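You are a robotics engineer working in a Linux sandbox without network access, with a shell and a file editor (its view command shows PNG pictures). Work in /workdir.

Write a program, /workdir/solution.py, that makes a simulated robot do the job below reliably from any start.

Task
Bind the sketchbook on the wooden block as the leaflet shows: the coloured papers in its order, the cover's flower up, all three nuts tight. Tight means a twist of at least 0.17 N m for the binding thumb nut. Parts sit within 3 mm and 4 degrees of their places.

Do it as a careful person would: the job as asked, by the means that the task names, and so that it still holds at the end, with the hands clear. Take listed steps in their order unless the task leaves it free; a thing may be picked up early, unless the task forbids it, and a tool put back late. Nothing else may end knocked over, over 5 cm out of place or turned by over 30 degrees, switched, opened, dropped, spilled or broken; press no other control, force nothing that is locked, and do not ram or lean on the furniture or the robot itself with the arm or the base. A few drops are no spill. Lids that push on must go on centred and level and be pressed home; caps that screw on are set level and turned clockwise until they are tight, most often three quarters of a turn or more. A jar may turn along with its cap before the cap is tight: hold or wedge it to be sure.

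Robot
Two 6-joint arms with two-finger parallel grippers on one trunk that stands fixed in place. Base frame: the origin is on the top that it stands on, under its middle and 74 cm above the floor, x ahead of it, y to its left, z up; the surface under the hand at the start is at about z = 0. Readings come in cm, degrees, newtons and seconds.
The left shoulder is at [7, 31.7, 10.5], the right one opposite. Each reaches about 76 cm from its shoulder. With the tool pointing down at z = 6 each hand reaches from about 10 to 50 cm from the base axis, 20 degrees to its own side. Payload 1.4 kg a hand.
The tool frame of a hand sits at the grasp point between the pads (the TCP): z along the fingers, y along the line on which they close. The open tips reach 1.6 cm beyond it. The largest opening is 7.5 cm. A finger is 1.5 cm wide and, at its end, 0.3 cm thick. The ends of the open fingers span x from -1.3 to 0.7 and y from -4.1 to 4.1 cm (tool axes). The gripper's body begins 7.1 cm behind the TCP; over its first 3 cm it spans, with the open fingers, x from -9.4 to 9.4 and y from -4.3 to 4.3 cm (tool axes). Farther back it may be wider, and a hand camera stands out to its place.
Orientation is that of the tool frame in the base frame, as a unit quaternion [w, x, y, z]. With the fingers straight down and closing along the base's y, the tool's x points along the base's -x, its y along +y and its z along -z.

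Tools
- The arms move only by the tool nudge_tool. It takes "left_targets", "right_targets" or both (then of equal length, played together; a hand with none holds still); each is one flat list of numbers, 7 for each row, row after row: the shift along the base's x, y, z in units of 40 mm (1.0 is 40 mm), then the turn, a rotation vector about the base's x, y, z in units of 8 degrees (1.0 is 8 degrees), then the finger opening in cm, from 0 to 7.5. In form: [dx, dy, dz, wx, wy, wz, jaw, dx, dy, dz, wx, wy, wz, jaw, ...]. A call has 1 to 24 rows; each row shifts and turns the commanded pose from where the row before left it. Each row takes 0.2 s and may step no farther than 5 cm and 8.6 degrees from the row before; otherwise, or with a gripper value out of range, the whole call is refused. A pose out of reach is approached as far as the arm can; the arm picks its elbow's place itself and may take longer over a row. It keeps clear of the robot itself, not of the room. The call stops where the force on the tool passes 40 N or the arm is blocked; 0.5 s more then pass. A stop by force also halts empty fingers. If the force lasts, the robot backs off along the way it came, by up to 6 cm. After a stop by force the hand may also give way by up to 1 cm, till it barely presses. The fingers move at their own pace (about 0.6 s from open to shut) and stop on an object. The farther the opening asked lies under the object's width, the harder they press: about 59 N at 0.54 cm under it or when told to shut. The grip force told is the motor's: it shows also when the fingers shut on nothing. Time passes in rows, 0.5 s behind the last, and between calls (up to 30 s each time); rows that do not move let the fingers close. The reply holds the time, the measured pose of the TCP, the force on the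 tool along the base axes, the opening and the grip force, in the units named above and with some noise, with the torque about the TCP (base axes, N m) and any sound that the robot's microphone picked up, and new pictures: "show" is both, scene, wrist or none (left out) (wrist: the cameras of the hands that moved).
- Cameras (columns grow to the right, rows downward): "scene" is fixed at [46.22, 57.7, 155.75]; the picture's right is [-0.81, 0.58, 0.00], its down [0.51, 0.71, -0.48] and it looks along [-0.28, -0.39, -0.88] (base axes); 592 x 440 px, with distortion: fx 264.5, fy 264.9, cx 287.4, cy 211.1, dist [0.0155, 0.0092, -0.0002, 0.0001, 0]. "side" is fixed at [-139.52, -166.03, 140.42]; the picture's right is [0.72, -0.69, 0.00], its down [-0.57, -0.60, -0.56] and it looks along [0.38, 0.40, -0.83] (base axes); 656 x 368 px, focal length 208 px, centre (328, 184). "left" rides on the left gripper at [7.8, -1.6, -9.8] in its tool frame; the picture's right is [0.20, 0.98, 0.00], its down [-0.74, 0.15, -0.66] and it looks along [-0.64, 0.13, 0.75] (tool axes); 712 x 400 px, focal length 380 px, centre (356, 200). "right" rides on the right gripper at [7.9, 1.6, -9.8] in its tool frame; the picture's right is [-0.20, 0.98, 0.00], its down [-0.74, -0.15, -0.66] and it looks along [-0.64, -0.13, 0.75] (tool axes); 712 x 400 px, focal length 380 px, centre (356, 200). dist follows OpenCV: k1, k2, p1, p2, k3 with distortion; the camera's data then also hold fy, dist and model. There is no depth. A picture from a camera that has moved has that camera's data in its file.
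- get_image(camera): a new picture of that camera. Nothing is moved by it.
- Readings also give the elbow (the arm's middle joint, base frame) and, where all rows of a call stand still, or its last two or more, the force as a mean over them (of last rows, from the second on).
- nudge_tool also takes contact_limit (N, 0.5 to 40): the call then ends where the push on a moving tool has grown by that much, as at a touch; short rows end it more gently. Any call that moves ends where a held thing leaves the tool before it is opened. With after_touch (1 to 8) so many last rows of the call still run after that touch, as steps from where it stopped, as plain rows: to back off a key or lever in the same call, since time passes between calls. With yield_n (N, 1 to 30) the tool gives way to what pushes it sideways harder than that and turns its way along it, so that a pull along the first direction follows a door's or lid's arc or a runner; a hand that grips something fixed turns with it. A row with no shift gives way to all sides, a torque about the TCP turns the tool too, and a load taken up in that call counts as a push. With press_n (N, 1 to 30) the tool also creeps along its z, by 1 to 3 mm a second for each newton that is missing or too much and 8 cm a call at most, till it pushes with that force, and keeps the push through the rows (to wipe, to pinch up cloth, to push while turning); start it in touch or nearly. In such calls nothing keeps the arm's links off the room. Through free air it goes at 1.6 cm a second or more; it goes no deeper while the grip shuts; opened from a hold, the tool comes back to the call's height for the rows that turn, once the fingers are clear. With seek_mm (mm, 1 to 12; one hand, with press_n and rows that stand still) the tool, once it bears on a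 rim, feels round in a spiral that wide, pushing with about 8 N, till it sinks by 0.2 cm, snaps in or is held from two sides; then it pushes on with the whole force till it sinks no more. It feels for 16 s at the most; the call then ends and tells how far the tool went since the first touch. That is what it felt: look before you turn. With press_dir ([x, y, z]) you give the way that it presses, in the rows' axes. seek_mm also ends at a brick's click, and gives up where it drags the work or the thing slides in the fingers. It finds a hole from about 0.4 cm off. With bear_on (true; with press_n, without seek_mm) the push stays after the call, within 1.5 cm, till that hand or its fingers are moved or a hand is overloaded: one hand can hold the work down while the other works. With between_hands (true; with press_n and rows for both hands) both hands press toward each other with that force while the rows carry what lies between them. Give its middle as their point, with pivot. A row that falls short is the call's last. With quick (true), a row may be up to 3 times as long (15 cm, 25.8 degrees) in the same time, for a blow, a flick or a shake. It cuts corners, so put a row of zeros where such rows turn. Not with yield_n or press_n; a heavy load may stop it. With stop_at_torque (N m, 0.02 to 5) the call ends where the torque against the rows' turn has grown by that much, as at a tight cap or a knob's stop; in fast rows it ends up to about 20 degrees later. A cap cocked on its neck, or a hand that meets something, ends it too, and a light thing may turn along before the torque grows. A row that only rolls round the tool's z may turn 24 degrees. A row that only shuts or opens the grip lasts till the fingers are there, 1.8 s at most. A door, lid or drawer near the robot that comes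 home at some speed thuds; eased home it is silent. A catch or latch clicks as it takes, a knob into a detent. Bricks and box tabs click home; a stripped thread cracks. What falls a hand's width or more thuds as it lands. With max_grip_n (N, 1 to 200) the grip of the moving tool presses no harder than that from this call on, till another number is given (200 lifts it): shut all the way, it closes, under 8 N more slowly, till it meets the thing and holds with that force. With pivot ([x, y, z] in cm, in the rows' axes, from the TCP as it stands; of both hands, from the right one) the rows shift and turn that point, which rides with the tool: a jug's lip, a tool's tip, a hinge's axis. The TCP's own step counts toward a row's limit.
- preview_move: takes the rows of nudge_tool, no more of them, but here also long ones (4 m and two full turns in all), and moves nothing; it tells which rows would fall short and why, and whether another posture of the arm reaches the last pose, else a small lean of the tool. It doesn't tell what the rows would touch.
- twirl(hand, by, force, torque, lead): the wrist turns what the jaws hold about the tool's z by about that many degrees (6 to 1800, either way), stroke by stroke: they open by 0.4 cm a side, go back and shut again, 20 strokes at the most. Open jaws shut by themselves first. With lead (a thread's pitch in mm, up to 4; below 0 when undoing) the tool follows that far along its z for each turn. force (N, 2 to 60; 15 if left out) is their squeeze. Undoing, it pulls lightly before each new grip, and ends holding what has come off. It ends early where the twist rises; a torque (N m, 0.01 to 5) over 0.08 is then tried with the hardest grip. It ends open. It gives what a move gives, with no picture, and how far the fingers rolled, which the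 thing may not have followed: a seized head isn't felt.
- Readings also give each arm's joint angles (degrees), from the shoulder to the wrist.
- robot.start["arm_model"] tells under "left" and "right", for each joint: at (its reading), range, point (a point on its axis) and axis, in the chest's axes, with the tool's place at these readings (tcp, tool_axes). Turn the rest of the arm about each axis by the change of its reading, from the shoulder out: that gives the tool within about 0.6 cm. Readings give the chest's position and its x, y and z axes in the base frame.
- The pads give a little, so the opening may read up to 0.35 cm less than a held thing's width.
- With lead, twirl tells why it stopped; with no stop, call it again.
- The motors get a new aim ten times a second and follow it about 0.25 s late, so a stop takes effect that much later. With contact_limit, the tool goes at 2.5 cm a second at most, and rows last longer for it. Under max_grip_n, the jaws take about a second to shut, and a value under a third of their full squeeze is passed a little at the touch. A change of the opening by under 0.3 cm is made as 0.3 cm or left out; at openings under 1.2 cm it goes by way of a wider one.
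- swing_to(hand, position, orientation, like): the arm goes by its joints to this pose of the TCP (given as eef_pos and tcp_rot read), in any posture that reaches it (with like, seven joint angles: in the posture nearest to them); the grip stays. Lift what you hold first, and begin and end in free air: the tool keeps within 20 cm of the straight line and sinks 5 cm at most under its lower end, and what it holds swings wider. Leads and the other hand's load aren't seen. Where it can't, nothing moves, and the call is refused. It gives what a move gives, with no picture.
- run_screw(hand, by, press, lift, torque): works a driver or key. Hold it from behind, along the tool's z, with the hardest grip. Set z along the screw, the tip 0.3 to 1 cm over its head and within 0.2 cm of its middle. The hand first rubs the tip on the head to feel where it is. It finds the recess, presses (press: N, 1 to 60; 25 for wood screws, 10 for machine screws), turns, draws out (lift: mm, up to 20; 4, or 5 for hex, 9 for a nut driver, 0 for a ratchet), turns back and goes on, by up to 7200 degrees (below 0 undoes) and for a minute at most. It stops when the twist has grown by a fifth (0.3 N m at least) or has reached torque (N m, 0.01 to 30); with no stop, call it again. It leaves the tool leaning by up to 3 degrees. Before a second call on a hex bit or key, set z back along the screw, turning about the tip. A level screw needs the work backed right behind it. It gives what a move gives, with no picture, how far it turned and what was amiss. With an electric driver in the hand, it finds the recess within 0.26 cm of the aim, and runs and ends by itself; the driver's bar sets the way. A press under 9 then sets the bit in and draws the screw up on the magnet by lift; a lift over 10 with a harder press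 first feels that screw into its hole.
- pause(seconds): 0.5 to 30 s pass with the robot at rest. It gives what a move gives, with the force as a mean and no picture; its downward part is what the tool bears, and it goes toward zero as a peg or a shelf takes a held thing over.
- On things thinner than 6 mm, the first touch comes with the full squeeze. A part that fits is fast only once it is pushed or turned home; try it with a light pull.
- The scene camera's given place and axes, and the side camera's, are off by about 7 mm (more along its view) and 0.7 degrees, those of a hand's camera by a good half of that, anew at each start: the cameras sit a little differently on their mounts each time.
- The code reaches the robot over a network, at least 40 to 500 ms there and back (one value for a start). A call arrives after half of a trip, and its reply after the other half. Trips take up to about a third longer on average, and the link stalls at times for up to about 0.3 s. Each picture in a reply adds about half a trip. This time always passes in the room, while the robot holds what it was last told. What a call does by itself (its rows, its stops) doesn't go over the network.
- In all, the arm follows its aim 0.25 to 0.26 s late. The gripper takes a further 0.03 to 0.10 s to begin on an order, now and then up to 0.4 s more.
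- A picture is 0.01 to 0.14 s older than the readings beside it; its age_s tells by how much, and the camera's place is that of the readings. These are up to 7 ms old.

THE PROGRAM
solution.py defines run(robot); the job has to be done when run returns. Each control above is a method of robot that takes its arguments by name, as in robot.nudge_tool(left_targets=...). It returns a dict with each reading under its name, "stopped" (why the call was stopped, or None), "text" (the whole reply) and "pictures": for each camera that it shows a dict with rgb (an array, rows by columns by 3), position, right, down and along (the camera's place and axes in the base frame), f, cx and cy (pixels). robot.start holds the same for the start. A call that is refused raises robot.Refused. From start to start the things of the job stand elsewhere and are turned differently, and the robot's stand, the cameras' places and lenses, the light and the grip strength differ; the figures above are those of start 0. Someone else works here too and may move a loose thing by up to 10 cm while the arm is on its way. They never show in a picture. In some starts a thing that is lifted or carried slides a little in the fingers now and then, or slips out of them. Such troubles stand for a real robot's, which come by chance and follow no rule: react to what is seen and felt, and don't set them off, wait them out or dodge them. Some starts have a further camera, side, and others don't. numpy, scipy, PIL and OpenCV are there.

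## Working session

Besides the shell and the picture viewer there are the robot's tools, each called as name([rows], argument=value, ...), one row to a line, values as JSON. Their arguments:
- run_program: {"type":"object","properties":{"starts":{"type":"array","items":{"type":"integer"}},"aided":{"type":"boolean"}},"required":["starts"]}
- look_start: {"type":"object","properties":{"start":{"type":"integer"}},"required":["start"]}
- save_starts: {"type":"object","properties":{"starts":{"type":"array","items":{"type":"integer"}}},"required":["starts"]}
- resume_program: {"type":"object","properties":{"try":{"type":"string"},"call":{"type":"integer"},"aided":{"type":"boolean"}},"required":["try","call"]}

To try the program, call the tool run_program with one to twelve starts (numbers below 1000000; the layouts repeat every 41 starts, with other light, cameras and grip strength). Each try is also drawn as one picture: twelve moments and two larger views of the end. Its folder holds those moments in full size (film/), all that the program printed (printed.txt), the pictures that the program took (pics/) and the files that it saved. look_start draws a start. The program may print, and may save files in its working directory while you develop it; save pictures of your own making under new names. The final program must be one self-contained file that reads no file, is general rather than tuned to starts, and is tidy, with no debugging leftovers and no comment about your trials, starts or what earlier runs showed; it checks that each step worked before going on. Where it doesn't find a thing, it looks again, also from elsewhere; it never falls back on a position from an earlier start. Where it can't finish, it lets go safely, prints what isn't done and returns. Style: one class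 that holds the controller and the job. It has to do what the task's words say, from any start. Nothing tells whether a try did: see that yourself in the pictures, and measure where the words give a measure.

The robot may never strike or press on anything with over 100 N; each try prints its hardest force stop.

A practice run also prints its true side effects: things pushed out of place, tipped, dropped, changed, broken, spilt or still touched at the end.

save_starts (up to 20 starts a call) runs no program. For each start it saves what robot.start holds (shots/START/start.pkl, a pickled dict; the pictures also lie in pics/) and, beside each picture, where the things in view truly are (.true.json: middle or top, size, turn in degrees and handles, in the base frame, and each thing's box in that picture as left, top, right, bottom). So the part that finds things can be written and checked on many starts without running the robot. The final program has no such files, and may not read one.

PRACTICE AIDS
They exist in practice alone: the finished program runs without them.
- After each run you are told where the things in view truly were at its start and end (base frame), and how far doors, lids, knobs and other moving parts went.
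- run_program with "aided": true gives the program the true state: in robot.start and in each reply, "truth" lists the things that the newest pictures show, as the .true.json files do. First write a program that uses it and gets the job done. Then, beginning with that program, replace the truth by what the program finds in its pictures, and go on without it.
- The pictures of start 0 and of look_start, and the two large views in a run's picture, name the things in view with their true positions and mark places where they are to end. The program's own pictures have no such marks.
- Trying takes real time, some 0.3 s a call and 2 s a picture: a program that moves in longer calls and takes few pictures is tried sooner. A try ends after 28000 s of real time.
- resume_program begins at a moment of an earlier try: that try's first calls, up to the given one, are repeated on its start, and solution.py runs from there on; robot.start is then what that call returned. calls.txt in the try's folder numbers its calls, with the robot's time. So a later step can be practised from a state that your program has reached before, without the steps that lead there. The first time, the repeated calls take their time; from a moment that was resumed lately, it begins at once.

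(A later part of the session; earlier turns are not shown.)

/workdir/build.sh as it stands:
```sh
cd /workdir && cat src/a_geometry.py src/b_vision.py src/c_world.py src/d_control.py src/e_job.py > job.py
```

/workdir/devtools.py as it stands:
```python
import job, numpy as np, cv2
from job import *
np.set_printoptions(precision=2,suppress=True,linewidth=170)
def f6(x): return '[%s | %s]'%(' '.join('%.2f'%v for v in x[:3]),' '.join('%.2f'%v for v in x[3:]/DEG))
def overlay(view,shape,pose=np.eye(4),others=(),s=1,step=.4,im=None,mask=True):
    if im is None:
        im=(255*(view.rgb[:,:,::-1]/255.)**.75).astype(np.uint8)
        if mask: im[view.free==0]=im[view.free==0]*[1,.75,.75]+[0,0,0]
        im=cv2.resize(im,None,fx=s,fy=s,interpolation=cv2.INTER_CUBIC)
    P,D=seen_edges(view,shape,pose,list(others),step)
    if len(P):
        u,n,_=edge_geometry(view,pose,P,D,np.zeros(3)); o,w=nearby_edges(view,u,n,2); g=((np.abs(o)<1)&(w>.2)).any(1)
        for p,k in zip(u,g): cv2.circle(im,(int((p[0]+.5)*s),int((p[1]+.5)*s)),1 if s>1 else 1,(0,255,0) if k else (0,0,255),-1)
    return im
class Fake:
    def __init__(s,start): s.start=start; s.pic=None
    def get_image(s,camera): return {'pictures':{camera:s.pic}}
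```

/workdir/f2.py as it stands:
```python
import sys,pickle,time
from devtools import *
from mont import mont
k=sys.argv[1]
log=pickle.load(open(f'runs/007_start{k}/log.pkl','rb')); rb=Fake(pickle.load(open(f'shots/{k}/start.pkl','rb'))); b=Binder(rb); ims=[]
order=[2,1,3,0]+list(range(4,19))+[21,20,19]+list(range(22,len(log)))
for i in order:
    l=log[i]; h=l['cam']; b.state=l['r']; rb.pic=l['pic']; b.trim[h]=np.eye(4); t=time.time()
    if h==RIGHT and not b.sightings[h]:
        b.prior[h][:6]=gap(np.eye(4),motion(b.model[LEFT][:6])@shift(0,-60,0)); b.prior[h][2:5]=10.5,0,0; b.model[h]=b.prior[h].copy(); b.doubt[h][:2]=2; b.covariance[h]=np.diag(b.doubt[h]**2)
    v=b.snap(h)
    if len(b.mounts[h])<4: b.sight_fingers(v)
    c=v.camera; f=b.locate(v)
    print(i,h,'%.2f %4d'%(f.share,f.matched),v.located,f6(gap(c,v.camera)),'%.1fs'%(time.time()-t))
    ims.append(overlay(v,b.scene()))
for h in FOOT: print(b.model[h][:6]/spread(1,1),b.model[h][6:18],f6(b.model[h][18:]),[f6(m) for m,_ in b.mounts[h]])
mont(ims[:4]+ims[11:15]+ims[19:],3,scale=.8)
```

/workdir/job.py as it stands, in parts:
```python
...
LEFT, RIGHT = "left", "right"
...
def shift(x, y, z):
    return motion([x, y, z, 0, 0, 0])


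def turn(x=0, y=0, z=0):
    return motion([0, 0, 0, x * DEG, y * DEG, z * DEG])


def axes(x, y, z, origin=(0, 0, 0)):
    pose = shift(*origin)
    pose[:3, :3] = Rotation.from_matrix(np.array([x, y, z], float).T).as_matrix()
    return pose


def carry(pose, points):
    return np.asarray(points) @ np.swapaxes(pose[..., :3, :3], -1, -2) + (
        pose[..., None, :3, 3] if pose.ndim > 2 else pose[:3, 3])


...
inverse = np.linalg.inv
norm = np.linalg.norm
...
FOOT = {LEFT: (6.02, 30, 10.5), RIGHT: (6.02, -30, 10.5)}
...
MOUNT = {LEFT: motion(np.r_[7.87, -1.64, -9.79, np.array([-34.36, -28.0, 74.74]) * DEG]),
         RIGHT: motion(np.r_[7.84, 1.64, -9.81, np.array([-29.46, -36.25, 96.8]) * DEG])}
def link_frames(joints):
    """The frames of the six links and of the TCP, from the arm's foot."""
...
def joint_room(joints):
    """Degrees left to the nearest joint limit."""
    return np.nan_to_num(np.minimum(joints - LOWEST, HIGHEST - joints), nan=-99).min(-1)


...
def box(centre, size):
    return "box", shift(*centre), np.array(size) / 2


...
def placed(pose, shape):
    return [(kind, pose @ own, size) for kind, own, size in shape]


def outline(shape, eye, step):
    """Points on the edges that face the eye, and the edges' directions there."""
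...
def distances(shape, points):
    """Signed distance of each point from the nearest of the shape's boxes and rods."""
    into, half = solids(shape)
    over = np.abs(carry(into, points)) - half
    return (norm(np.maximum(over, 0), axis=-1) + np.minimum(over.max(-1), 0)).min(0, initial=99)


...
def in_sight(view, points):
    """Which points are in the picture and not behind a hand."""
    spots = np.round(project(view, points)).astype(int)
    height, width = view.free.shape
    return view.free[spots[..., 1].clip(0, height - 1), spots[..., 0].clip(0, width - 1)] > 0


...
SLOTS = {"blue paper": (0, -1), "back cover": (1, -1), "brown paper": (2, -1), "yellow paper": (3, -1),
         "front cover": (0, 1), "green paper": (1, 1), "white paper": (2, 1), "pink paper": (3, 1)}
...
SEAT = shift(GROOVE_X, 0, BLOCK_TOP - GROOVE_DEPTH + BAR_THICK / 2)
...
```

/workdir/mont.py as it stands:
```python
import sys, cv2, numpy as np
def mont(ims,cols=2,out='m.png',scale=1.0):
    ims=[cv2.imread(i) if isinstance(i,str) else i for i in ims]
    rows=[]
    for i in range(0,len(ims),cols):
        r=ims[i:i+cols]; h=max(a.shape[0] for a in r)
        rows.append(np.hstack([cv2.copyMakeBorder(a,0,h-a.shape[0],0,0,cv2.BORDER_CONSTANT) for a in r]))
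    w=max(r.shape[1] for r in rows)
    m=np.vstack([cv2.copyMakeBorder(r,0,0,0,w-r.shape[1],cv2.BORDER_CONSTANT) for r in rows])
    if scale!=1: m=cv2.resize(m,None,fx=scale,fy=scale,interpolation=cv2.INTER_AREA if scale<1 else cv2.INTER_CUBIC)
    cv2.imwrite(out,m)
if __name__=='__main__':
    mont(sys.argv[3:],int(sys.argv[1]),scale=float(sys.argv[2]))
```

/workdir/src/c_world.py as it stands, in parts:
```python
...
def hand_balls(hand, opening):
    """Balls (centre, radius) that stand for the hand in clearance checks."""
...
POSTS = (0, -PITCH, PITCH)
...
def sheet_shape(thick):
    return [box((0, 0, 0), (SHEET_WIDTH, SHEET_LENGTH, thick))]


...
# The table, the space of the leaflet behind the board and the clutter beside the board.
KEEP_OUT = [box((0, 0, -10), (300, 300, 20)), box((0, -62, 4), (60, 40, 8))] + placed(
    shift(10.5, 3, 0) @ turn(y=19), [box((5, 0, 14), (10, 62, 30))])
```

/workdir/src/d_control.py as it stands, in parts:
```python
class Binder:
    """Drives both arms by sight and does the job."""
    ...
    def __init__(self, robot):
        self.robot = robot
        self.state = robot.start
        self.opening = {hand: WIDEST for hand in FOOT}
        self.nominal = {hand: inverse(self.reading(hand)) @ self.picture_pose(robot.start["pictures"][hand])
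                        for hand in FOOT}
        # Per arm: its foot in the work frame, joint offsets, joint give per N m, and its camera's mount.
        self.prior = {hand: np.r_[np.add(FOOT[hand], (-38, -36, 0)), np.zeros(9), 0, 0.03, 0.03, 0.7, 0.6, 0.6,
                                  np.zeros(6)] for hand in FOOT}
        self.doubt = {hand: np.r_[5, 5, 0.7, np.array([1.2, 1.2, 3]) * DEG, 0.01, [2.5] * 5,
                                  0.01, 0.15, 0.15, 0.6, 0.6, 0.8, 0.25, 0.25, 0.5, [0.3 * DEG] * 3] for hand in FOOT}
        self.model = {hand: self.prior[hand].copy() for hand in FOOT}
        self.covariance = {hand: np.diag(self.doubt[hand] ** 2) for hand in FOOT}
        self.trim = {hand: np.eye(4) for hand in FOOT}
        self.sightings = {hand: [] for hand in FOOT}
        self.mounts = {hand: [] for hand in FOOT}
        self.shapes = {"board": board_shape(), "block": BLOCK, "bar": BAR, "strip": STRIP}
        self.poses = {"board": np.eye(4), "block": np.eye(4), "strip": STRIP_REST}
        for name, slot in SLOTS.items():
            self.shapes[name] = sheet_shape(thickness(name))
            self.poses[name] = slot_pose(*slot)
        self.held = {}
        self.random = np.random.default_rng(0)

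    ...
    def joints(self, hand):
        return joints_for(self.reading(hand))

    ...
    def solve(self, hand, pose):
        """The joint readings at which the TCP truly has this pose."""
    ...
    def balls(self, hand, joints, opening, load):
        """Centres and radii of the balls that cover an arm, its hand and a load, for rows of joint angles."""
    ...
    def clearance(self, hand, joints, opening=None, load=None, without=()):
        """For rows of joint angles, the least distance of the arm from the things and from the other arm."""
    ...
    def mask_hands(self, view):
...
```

View /workdir/m.png

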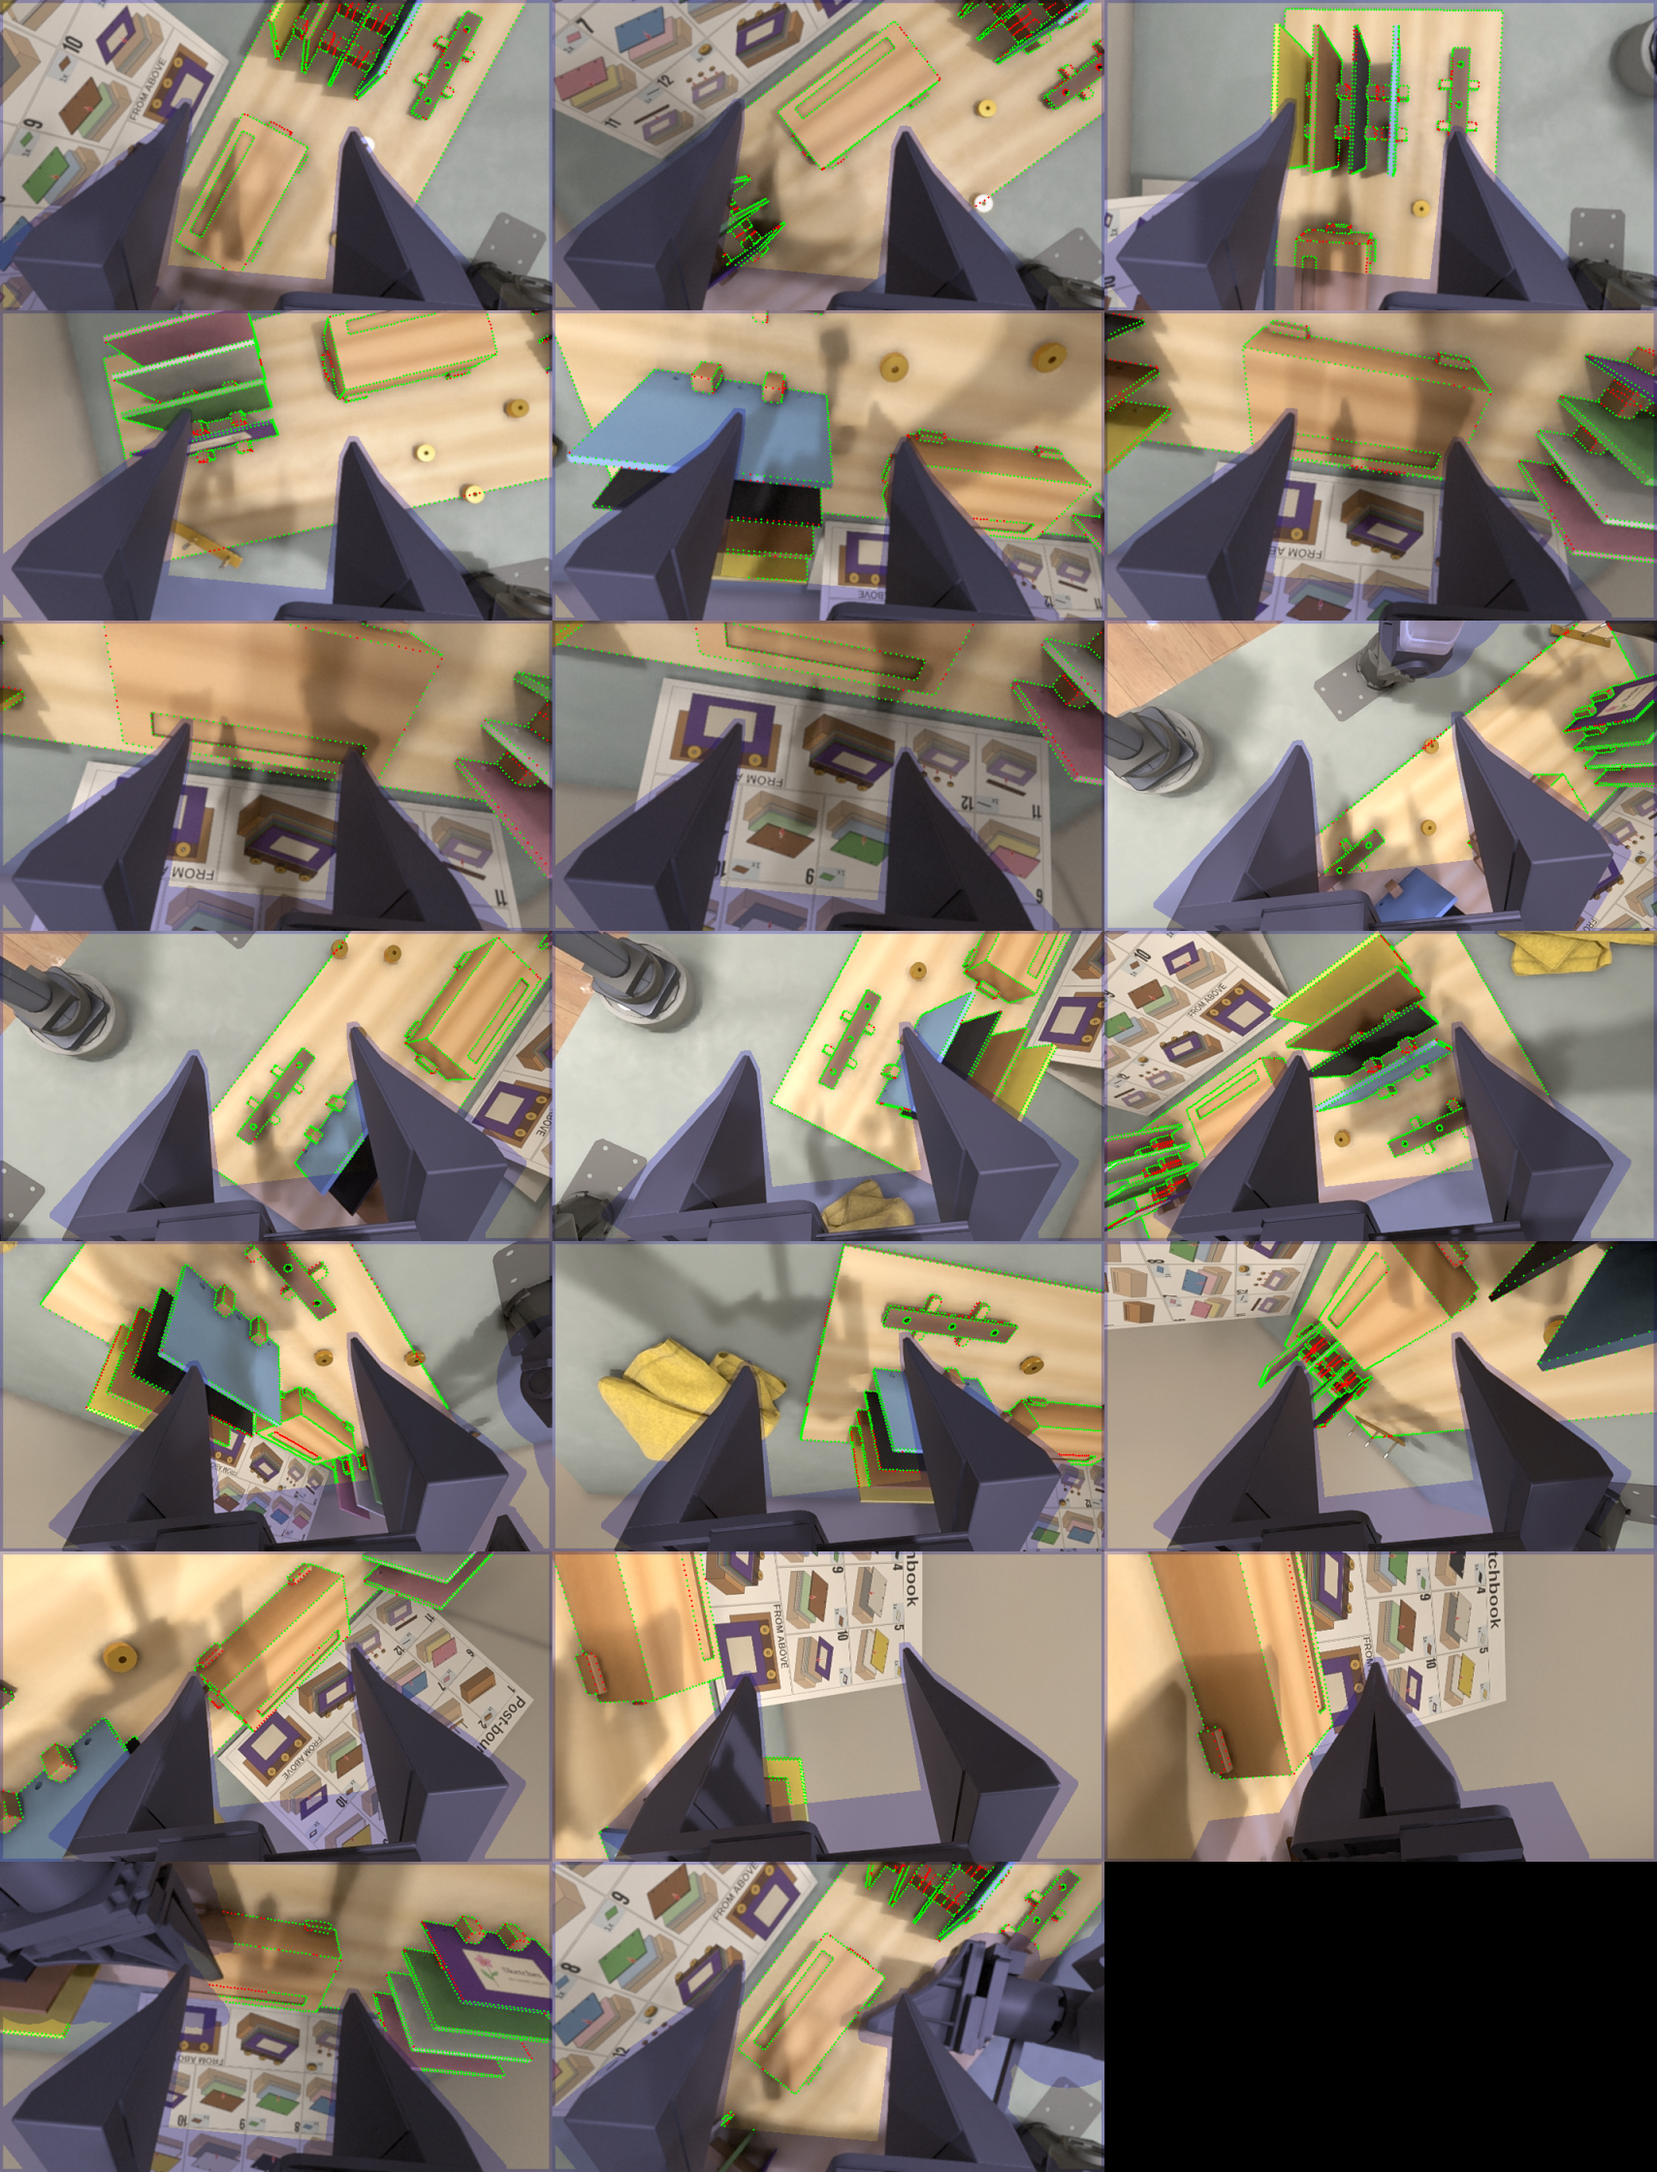

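```bash
cd /workdir && for k in 4 10; do python f2.py $k | awk '/False/ || NR==1 || /^21 / || /^\[/ || $3<0.78' | cut -c1-210; done
cat > f3.py <<'E'
import pickle,itertools
from devtools import *
st=pickle.load(open('shots/0/start.pkl','rb'))
def mk(B):
    b=Binder(Fake(st)); 
    for h in FOOT: b.model[h][:3]=np.array(FOOT[h])-[B[0],B[1],0]; b.model[h][12:18]=0
    return b
BS=[mk(B) for B in((41,34),(36,34),(41,39),(36,39))]
def G(x,y,a,flip=False): return shift(x,y,0)@turn(z=a)@axes((0,1,0),(0,0,1),(1,0,0))@turn(z=180*flip)
def hb(h,M,op): B=hand_balls(h,op); return carry(M,B[:,:3]),B[:,3]
def sep(a,b): return (norm(a[0][:,None]-b[0],axis=2)-a[1][:,None]-b[1]).min()
if __name__=='__main__':
  for b in BS: b.poses['bar']=SEAT
  print('left picks')
  for gx,gy,a in((-4.1,4.5,-30),(-4.3,5.8,-30),(-4.3,5.8,-37),(-4.3,5.8,-45),(-4.6,6.2,-40)):
    out=[]
    for b in BS:
        r=[];c=[]
        for n in SLOTS:
            M=b.poses[n]@G(gx,gy,a); q=b.solve(LEFT,M); r.append(joint_room(q)); c.append(b.clearance(LEFT,q[None],2.4,without=[n])[0] if r[-1]>-90 else -9)
        out.append('%.0f/%.1f'%(min(r),min(c)))
    print((gx,gy,a),out)
  print('right places')
  for flip in(0,1):
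   for gy,a in itertools.product((-3,-4.5,-5.8),(15,25,35)):
    out=[]; g=G(-5.0,gy,a,flip)
    for b in BS:
        r=[];c=[]
        for z,tilt in((6.6,6),(8,6),(12,6),(12,0)):
            M=shift(2.7,0,z)@turn(y=tilt)@shift(-4.8,0,0)@g; q=b.solve(RIGHT,M); r.append(joint_room(q)); c.append(b.clearance(RIGHT,q[None],.8,without=['block'])[0] if r[-1]>-90 else -9)
        out.append('%.0f/%.1f'%(min(r),min(c)))
    print(flip,gy,a,out,q.round(),'hands',['%.1f'%sep(hb(RIGHT,g,2.5),hb(LEFT,G(*l),2.)) for l in((-4.1,4.5,-30),(-4.3,5.8,-30),(-4.3,5.8,-37),(-4.3,5.8,-45))])
E
python f3.py
```

```text
2 left 0.82 1005 True [1.97 -3.73 -0.03 | 1.69 1.18 -0.95] 2.5s
21 right 0.97  911 True [-3.15 1.07 0.96 | 4.56 -4.46 -0.29] 2.7s
29 right 0.77  141 True [-0.17 -0.01 0.20 | -0.11 0.29 0.07] 0.2s
[-29.03  -9.24  10.34  -0.06  -1.32  -0.8 ] [-0.    0.33  0.37  1.71  2.24  1.08 -0.    0.04  0.05  0.53  0.72  0.58] [0.24 0.15 -0.44 | -0.10 -0.17 -0.13] ['[0.25 0.17 -0.42 | 0.03 -0.18 -0.18]', '[0.32 0.19 -
[-33.16 -69.37  10.9   -0.6   -0.7   -0.19] [ 0.    0.63 -0.33 -7.08  0.52  1.41  0.    0.02 -0.    0.39  0.28  0.63] [0.20 0.06 -0.14 | 0.20 0.03 0.13] ['[0.12 0.08 -0.17 | 0.19 0.36 0.16]', '[0.13 0.04 -0.13 
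2 left 0.85 1114 True [-3.24 -2.69 -0.17 | -1.08 -1.12 -0.53] 2.8s
21 right 0.97  806 True [-2.14 0.65 0.23 | 0.85 -2.79 -2.69] 2.6s
[-34.86  -8.87  10.3    0.04  -0.99   0.23] [ 0.    0.44 -0.26  0.68 -0.95  1.02 -0.    0.04  0.03  0.42  0.52  0.77] [-0.15 -0.10 0.63 | 0.21 0.13 -0.23] ['[-0.10 -0.08 0.65 | 0.28 -0.05 -0.23]', '[-0.09 -0.07
[-37.17 -69.35  10.52  -0.65  -1.14   0.18] [-0.    0.72 -0.43 -4.21 -0.66  3.11 -0.    0.03 -0.01  0.41  0.4   0.39] [-0.01 0.19 -0.16 | -0.09 -0.01 0.14] ['[-0.12 0.22 -0.18 | -0.05 0.40 0.06]', '[-0.07 0.22 
left picks
(-4.1, 4.5, -30) ['18/1.2', '25/1.2', '15/1.2', '21/1.2']
(-4.3, 5.8, -30) ['17/1.3', '23/1.3', '14/1.3', '19/1.3']
(-4.3, 5.8, -37) ['20/1.2', '26/1.2', '15/1.2', '20/1.2']
(-4.3, 5.8, -45) ['23/0.7', '29/0.7', '16/0.7', '21/0.7']
(-4.6, 6.2, -40) ['20/1.3', '26/1.3', '14/1.3', '19/1.3']
right places
0 -3 15 ['16/0.6', '14/-2.0', '16/0.7', '13/-2.0'] [ 82.  69.  53. -32. -67.  90.] hands ['-1.6', '-1.2', '-0.2', '1.2']
0 -3 25 ['19/0.6', '18/-2.0', '19/0.6', '18/-2.0'] [ 80.  63.  66. -38. -55.  90.] hands ['-0.1', '0.8', '2.0', '3.5']
0 -3 35 ['21/0.5', '20/-2.0', '21/0.5', '20/-2.0'] [ 77.  59.  73. -42. -42.  90.] hands ['1.9', '2.9', '4.2', '5.6']
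0 -4.5 15 ['16/0.6', '14/-2.0', '16/0.7', '13/-2.0'] [ 82.  65.  62. -37. -67.  90.] hands ['-1.0', '-0.1', '1.1', '2.6']
0 -4.5 25 ['19/0.6', '18/-2.0', '19/0.6', '18/-2.0'] [ 80.  59.  73. -42. -55.  90.] hands ['1.1', '2.1', '3.4', '4.8']
0 -4.5 35 ['21/0.5', '20/-2.0', '21/0.5', '20/-2.0'] [ 77.  56.  80. -46. -42.  90.] hands ['3.2', '4.3', '5.6', '6.9']
0 -5.8 15 ['16/0.6', '14/-2.0', '16/0.7', '13/-2.0'] [ 82.  61.  69. -40. -67.  90.] hands ['0.0', '1.1', '2.3', '3.7']
0 -5.8 25 ['20/0.5', '18/-2.0', '19/0.6', '18/-2.0'] [ 79.  57.  78. -45. -54.  90.] hands ['2.2', '3.3', '4.6', '5.9']
0 -5.8 35 ['21/0.4', '20/-2.0', '21/0.4', '20/-2.0'] [ 77.  53.  85. -48. -42.  90.] hands ['4.4', '5.6', '6.9', '8.1']
1 -3 15 ['-99/-9.0', '-99/-9.0', '-99/-9.0', '-99/-9.0'] [nan nan nan nan nan nan] hands ['-3.2', '-2.2', '-1.0', '0.3']
1 -3 25 ['28/0.7', '28/-2.0', '-99/-9.0', '-99/-9.0'] [nan nan nan nan nan nan] hands ['-1.8', '-0.8', '0.2', '1.6']
1 -3 35 ['28/0.7', '28/-2.0', '-99/-9.0', '23/-2.0'] [ 84.  80.  31. -21. -49. -90.] hands ['-0.3', '0.8', '1.9', '3.1']
1 -4.5 15 ['16/0.3', '18/-2.7', '-99/-9.0', '-99/-9.0'] [nan nan nan nan nan nan] hands ['-2.1', '-0.8', '0.4', '1.6']
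1 -4.5 25 ['28/0.7', '28/-2.0', '-99/-9.0', '-99/-9.0'] [nan nan nan nan nan nan] hands ['-0.6', '0.6', '1.7', '3.1']
1 -4.5 35 ['28/0.7', '28/-2.0', '28/0.6', '28/-2.0'] [ 83.  72.  46. -29. -48. -90.] hands ['1.1', '2.3', '3.3', '4.6']
1 -5.8 15 ['23/0.7', '19/-2.1', '-99/-9.0', '-99/-9.0'] [nan nan nan nan nan nan] hands ['-0.8', '0.5', '1.7', '2.8']
1 -5.8 25 ['28/0.7', '28/-2.0', '-99/-9.0', '19/-2.7'] [ 84.  80.  30. -21. -59. -90.] hands ['0.7', '1.9', '3.0', '4.4']
1 -5.8 35 ['28/0.7', '28/-2.0', '28/0.7', '28/-2.0'] [ 83.  68.  55. -33. -48. -90.] hands ['2.3', '3.6', '4.6', '5.9']
```

```bash
cd /workdir && cat > f4.py <<'E'
from f3 import *
def setq(b,h,q):
    M=shift(*FOOT[h])@link_frames(q)[6]; x,y,z,w=Rotation.from_matrix(M[:3,:3]).as_quat(); b.state=dict(b.state); b.state[h+'_eef_pos']=M[:3,3]; b.state[h+'_tcp_rot']=[w,x,y,z]
def who(b,h,q,op,without=(),load=None):
    o=RIGHT if h==LEFT else LEFT; c,r=b.balls(h,q[None],op,load); c=c[0]; best=[]
    for n in list(b.poses)+['keep']:
        if n in without: continue
        d=distances(KEEP_OUT if n=='keep' else placed(b.poses[n],b.shapes[n]),c)-r; best.append((d.min().round(1),n,int(d.argmin())))
    c2,r2=b.balls(o,b.joints(o)[None],b.opening[o],None); d=norm(c[:,None]-c2[0],axis=2)-r[:,None]-r2; i=np.unravel_index(d.argmin(),d.shape); best.append((d.min().round(1),'arm%d'%i[1],int(i[0])))
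    return ' '.join('%s:%.1f(%d)'%(n,d,i) for d,n,i in sorted(best)[:4])
if __name__=='__main__':
  for b in BS:
    b.poses['bar']=SEAT
    # watch pose search
    res=[]
    for cx,cy,cz in itertools.product((0,2,4),(0,2),(33,)):
      for a in range(0,360,10):
        cam=shift(cx,cy,cz)@turn(z=a)@turn(x=180); M=cam@inverse(MOUNT[LEFT]); q=b.solve(LEFT,M)
        if joint_room(q)>5: res.append((cx,cy,a,int(joint_room(q))))
    print([r for r in res if r[1]==0])
  for gy,a in((-3,25),(-4.5,20),(-4.5,25),(-4.5,35),(-5.8,15)):
    print(gy,a)
    for b in BS[:2]:
        setq(b,LEFT,[45,0,82,85,-40,-90])
        for z,tilt in((6.3,5),(12,5)):
            M=shift(2.7,0,z)@turn(y=tilt)@shift(-4.8,0,0)@G(-5,gy,a); q=b.solve(RIGHT,M); print('  ',z,who(b,RIGHT,q,.8))
E
python f4.py
```

```text
[(0, 0, 210, 9), (0, 0, 220, 19), (0, 0, 230, 12), (0, 0, 340, 11), (2, 0, 210, 9), (2, 0, 220, 20), (2, 0, 230, 9), (2, 0, 340, 10), (4, 0, 210, 9), (4, 0, 220, 21), (4, 0, 230, 8), (4, 0, 340, 9)]
[(0, 0, 210, 6), (0, 0, 220, 15), (0, 0, 230, 19), (0, 0, 340, 10), (2, 0, 210, 7), (2, 0, 220, 17), (2, 0, 230, 15), (2, 0, 340, 12), (4, 0, 210, 8), (4, 0, 220, 18), (4, 0, 230, 13), (4, 0, 340, 12)]
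[(0, 0, 220, 11), (0, 0, 230, 22), (0, 0, 240, 8), (0, 0, 350, 11), (2, 0, 220, 12), (2, 0, 230, 19), (2, 0, 240, 5), (2, 0, 350, 10), (4, 0, 220, 13), (4, 0, 230, 17), (4, 0, 350, 9)]
[(0, 0, 220, 7), (0, 0, 230, 16), (0, 0, 240, 16), (0, 0, 350, 11), (2, 0, 220, 9), (2, 0, 230, 19), (2, 0, 240, 12), (2, 0, 350, 11), (4, 0, 220, 11), (4, 0, 230, 21), (4, 0, 240, 9), (4, 0, 350, 11)]
-3 25
   6.3 keep:0.6(0) block:1.0(29) board:2.2(15) blue paper:4.2(17)
   12 keep:0.6(0) blue paper:4.4(16) block:6.2(61) back cover:7.4(95)
   6.3 keep:-2.0(0) block:1.0(29) board:2.2(15) arm0:2.5(14)
   12 keep:-2.0(0) arm1:2.7(14) blue paper:4.4(16) block:6.2(61)
-4.5 20
   6.3 keep:0.6(0) block:1.0(29) board:2.2(15) strip:3.9(15)
   12 keep:0.6(0) blue paper:4.3(95) block:6.2(29) back cover:7.3(95)
   6.3 keep:-2.0(0) block:1.0(29) board:2.2(15) arm0:2.7(14)
   12 keep:-2.0(0) arm1:2.9(14) blue paper:4.3(95) block:6.2(29)
-4.5 25
   6.3 keep:0.6(0) block:1.0(29) board:2.2(15) blue paper:3.2(17)
   12 keep:0.6(0) blue paper:3.4(16) block:6.2(61) back cover:6.5(95)
   6.3 keep:-2.0(0) block:1.0(29) board:2.2(15) arm0:2.3(14)
   12 keep:-2.0(0) arm1:2.5(14) blue paper:3.4(16) block:6.2(61)
-4.5 35
   6.3 keep:0.5(0) block:1.1(29) blue paper:1.3(17) board:2.0(15)
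   12 keep:0.5(0) blue paper:1.5(16) back cover:5.0(95) block:5.7(71)
   6.3 keep:-2.0(0) block:1.1(29) blue paper:1.3(17) board:2.0(15)
   12 keep:-2.0(0) blue paper:1.5(16) arm1:2.3(14) back cover:5.0(95)
-5.8 15
   6.3 keep:0.6(0) block:1.1(29) board:2.3(15) strip:3.1(15)
   12 keep:0.6(0) blue paper:4.1(95) block:6.2(29) back cover:7.5(95)
   6.3 keep:-2.0(0) block:1.1(29) board:2.3(15) arm0:3.1(14)
   12 keep:-2.0(0) arm1:3.2(14) blue paper:4.1(95) block:6.2(29)
```

```bash
cd /workdir && python - <<'E'
import re
s=open('src/c_world.py').read()
s=s.replace("box((0, -62, 4), (60, 40, 8))","box((6, -62, 4), (44, 40, 8))"); open('src/c_world.py','w').write(s)
s=open('src/d_control.py').read()
s=s.replace("0.01, [2.5] * 5,","0.01, 1.5, 1.5, 4, 3, 3,"); open('src/d_control.py','w').write(s)
E
sh build.sh; cat > f5.py <<'E'
from f4 import *
GL=G(-4.3,5.8,-35); GR=G(-5,-4.5,22)
for b in BS: b.poses['bar']=SEAT
print('lift')
for up,rot in((4,0),(8,0),(14,0),(14,10),(15,20),(15,30)):
    out=[]
    for b in BS:
        r=[];lo=[]
        for n in SLOTS:
            M=shift(0,0,up)@b.poses[n]@GL@turn(y=-rot); r.append(joint_room(b.solve(LEFT,M))); lo.append(carry(M@inverse(GL),[[5.9,7.4,0],[5.9,-7.4,0]])[:,2].min())
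        out.append('%.0f'%min(r))
    print(up,rot,out,'lowest %.1f'%min(lo))
print('handover'); res=[]
for x,y,z,yaw,pitch in itertools.product((-12,-8,-4,0),(-24,-16,-8),(22,26,30),(-15,0,15),(0,20,40,60)):
    S=shift(x,y,z)@turn(z=yaw)@turn(y=pitch); room=99
    for b in BS:
        for back in(0,6):
            room=min(room,joint_room(b.solve(LEFT,S@GL@shift(0,0,-back))),joint_room(b.solve(RIGHT,S@GR@shift(0,back/2,-back))))
        if room<12: break
    if room>=12: res.append((room,x,y,z,yaw,pitch))
res.sort(reverse=True); print(len(res))
for room,x,y,z,yaw,pitch in res[:8]+[r for r in res if r[2]>-20 and r[1]<-5][:8]:
    S=shift(x,y,z)@turn(z=yaw)@turn(y=pitch); c=[]
    for b in BS:
        setq(b,RIGHT,b.solve(RIGHT,S@GR)); b.opening[RIGHT]=2.4; c.append(b.clearance(LEFT,b.solve(LEFT,S@GL)[None],2.4)[0])
    print('%.0f'%room,(x,y,z,yaw,pitch),np.array(c),BS[0].solve(LEFT,S@GL).round(),BS[0].solve(RIGHT,S@GR).round())
print('watch'); res=[]
b=BS[0]; v=SimpleNamespace(hand=LEFT,rgb=np.zeros((400,712,3)),focal=380.3,centre=np.array([355.5,199.5]),opening=7.5,camera=shift(0,0,200)); b.mask_hands(v); free=cv2.erode(v.free,np.ones((25,25),np.uint8),borderValue=0); v.free=free
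P=outline(sheet_shape(.01),np.array([0,0,50.]),.5)[0]; Hh=np.array([[2.7,y,z] for y in POSTS for z in(7,13)])
for cx,cy,cz,a,tx,ty in itertools.product((-2,1,4),(-3,0,3),(32,),range(200,260,10),(-20,-10,0,10),(-10,0,10)):
    cam=shift(cx,cy,cz)@turn(z=a)@turn(x=180+tx)@turn(y=ty); v.camera=cam
    if not in_sight(v,Hh).all(): continue
    vis=np.mean([in_sight(v,P+[-2.1,0,z]).mean() for z in(8,12.5)]); M=cam@inverse(MOUNT[LEFT]); room=min(joint_room(b.solve(LEFT,M)) for b in BS)
    if room>7: res.append((vis,room,cx,cy,cz,a,tx,ty))
res.sort(reverse=True)
for r in res[:10]:
    vis,room,cx,cy,cz,a,tx,ty=r; M=shift(cx,cy,cz)@turn(z=a)@turn(x=180+tx)@turn(y=ty)@inverse(MOUNT[LEFT]); c=[]
    for b in BS:
        setq(b,RIGHT,b.solve(RIGHT,shift(-2.1,0,13.5)@GR)); b.opening[RIGHT]=.5; c.append(b.clearance(LEFT,b.solve(LEFT,M)[None],7.5)[0])
    print('%.2f %.0f'%r[:2],r[2:],np.array(c),M[:3,3],BS[0].solve(LEFT,M).round())
E
python f5.py
```

```text
lift
4 0 ['10', '16', '5', '11'] lowest 4.9
8 0 ['-2', '6', '-99', '1'] lowest 8.9
14 0 ['-99', '-13', '-99', '-99'] lowest 14.9
14 10 ['-99', '-6', '-99', '-15'] lowest 14.8
15 20 ['-20', '-4', '-99', '-18'] lowest 16.0
15 30 ['-9', '0', '-35', '-20'] lowest 16.5
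handover
4
17 (0, -24, 30, 15, 0) [2.33 2.33 2.33 2.33] [-49. -37. 145. -17.  29.  90.] [ 45. -10. 128. -29.  -8.  90.]
13 (0, -24, 30, 15, 20) [2.33 2.33 2.33 2.33] [-46. -33. 121.  19.  23.  71.] [ 44.  -8. 107.  10.  -6. 100.]
13 (0, -24, 26, 15, 20) [2.33 2.33 2.33 2.33] [-46. -35. 131.  11.  23.  71.] [ 44.  -8. 116.   1.  -6. 100.]
13 (0, -24, 22, 15, 20) [2.33 2.33 2.33 2.33] [-46. -35. 141.   2.  23.  71.] [ 44.  -7. 124.  -9.  -6. 100.]
watch
0.79 10 (-2, 3, 32, 240, 0, -10) [6.   3.39 6.   2.93] [-0.59  4.7  19.53] [  35.   -9.  115.   46.  -33. -108.]
0.78 11 (4, 3, 32, 230, -10, 0) [6.   2.26 5.95 2.67] [ 2.58  4.17 19.47] [  30.   10.   89.   70.  -29. -101.]
0.77 13 (4, -3, 32, 230, -20, -10) [6.   2.91 5.89 2.37] [ 2.4   1.19 20.15] [  21.    5.   89.   69.  -15. -105.]
0.76 17 (1, -3, 32, 220, -10, -10) [5.5  3.05 5.5  2.5 ] [ 1.51 -0.22 19.65] [ 24.   3.  97.  63. -28. -94.]
0.76 11 (1, -3, 32, 210, -10, -10) [5.84 2.27 5.67 2.48] [ 1.99 -0.35 19.65] [ 25.  10.  88.  70. -30. -82.]
0.76 9 (-2, 0, 32, 210, 0, -10) [4.85 2.45 4.85 2.72] [ 0.08  0.77 19.53] [ 31.   8.  96.  67. -41. -76.]
0.76 18 (-2, 0, 32, 220, 0, -10) [4.88 3.23 4.88 2.76] [-0.09  1.12 19.53] [ 32.   0. 105.  58. -39. -89.]
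0.75 18 (1, 0, 32, 230, -10, -10) [6.   3.27 6.   2.66] [ 1.02  2.83 19.65] [  28.   -0.  100.   60.  -26. -100.]
0.75 12 (1, -3, 32, 230, -10, -10) [5.11 3.21 5.11 2.5 ] [ 1.02 -0.17 19.65] [  23.   -4.  104.   57.  -24. -106.]
0.75 12 (4, 0, 32, 230, -10, 0) [6.   2.67 5.93 2.53] [ 2.58  1.17 19.47] [  26.    6.   93.   67.  -28. -106.]
```

```bash
cd /workdir && cat > f6.py <<'E'
from f4 import *
GL=G(-4.3,5.8,-35); GR=G(-5,-4.5,22)
for b in BS: b.poses['bar']=SEAT
def lifted(S,up,rot,pitch,dy):
    side=np.sign(S[1,3]); c=(S@GL)[:3,3]; M=shift(*c)@turn(x=side*rot)@shift(*-c)@S; foot=(M@shift(5.9,0,0))[:3,3]
    return shift(0,-side*dy,up)@shift(*foot)@turn(y=-pitch)@shift(*-foot)@M
for up in(4.2,9,15):
  res=[]
  for rot,pitch,dy in itertools.product((-10,0,10,20,30,40),(0,5,10,15,20,30),(0,4,8)):
    if up<5 and (pitch>10 or dy>0 or abs(rot)>10): continue
    if up<10 and pitch>15: continue
    r=[min(joint_room(b.solve(LEFT,lifted(b.poses[n],up,rot,pitch,dy)@GL)) for n in SLOTS) for b in BS]
    res.append((round(min(r)),rot,pitch,dy))
  print(up,sorted(res,reverse=True)[:14])
print('handover'); res=[]
for x,y,z,yaw,pitch,roll in itertools.product((-10,-6,-2),(-28,-22,-16,-10),(24,),(0,15,30),(0,20,40),(-20,0,20)):
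    S=shift(x,y,z)@turn(z=yaw)@turn(y=pitch)@turn(x=roll); room=99
    for b in BS:
        for back in(0,4):
            room=min(room,joint_room(b.solve(LEFT,S@GL@shift(0,0,-back))),joint_room(b.solve(RIGHT,S@GR@shift(0,back/2,-back))))
        if room<10: break
    if room>=10: res.append((round(room),x,y,z,yaw,pitch,roll))
res.sort(reverse=True); print(len(res),res[:25])
E
python f6.py
```

```text
4.2 [(23, 10, 10, 0), (22, 0, 10, 0), (20, -10, 10, 0), (15, 10, 5, 0), (14, 0, 5, 0), (10, -10, 5, 0), (6, 10, 0, 0), (5, 0, 0, 0), (-99, -10, 0, 0)]
9 [(18, 0, 15, 0), (17, 10, 15, 0), (16, -10, 15, 0), (13, 20, 15, 0), (11, 10, 10, 0), (11, -10, 15, 4), (10, 0, 10, 0), (9, 20, 10, 0), (9, 0, 15, 4), (6, -10, 10, 4), (6, -10, 10, 0), (5, 0, 10, 4), (5, -10, 15, 8), (4, 30, 15, 0)]
15 [(20, 0, 30, 0), (19, 10, 30, 0), (17, -10, 30, 0), (13, 20, 30, 0), (12, -10, 30, 4), (10, 0, 30, 4), (10, 0, 20, 0), (9, 10, 20, 0), (8, -10, 20, 0), (5, 20, 20, 0), (4, 10, 15, 0), (4, -10, 30, 8), (3, 0, 15, 0), (3, -10, 20, 4)]
handover
22 [(24, -2, -28, 24, 15, 40, -20), (21, -2, -28, 24, 30, 40, -20), (21, -2, -28, 24, 15, 20, -20), (20, -2, -22, 24, 15, 40, -20), (20, -2, -28, 24, 30, 40, 0), (20, -6, -28, 24, 15, 40, -20), (19, -2, -16, 24, 30, 20, 0), (18, -2, -22, 24, 30, 20, 0), (17, -2, -28, 24, 30, 20, 0), (16, -6, -22, 24, 15, 40, -20), (15, -2, -22, 24, 30, 40, 0), (14, -2, -22, 24, 15, 20, -20), (14, -2, -28, 24, 15, 20, 0), (14, -2, -28, 24, 0, 20, -20), (13, -2, -22, 24, 30, 40, -20), (12, -2, -10, 24, 30, 20, 0), (12, -2, -16, 24, 30, 40, 0), (12, -2, -28, 24, 15, 0, 0), (11, -2, -22, 24, 15, 20, 0), (11, -2, -22, 24, 15, 0, 20), (11, -2, -28, 24, 0, 0, 20), (10, -6, -28, 24, 15, 20, 0)]
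```

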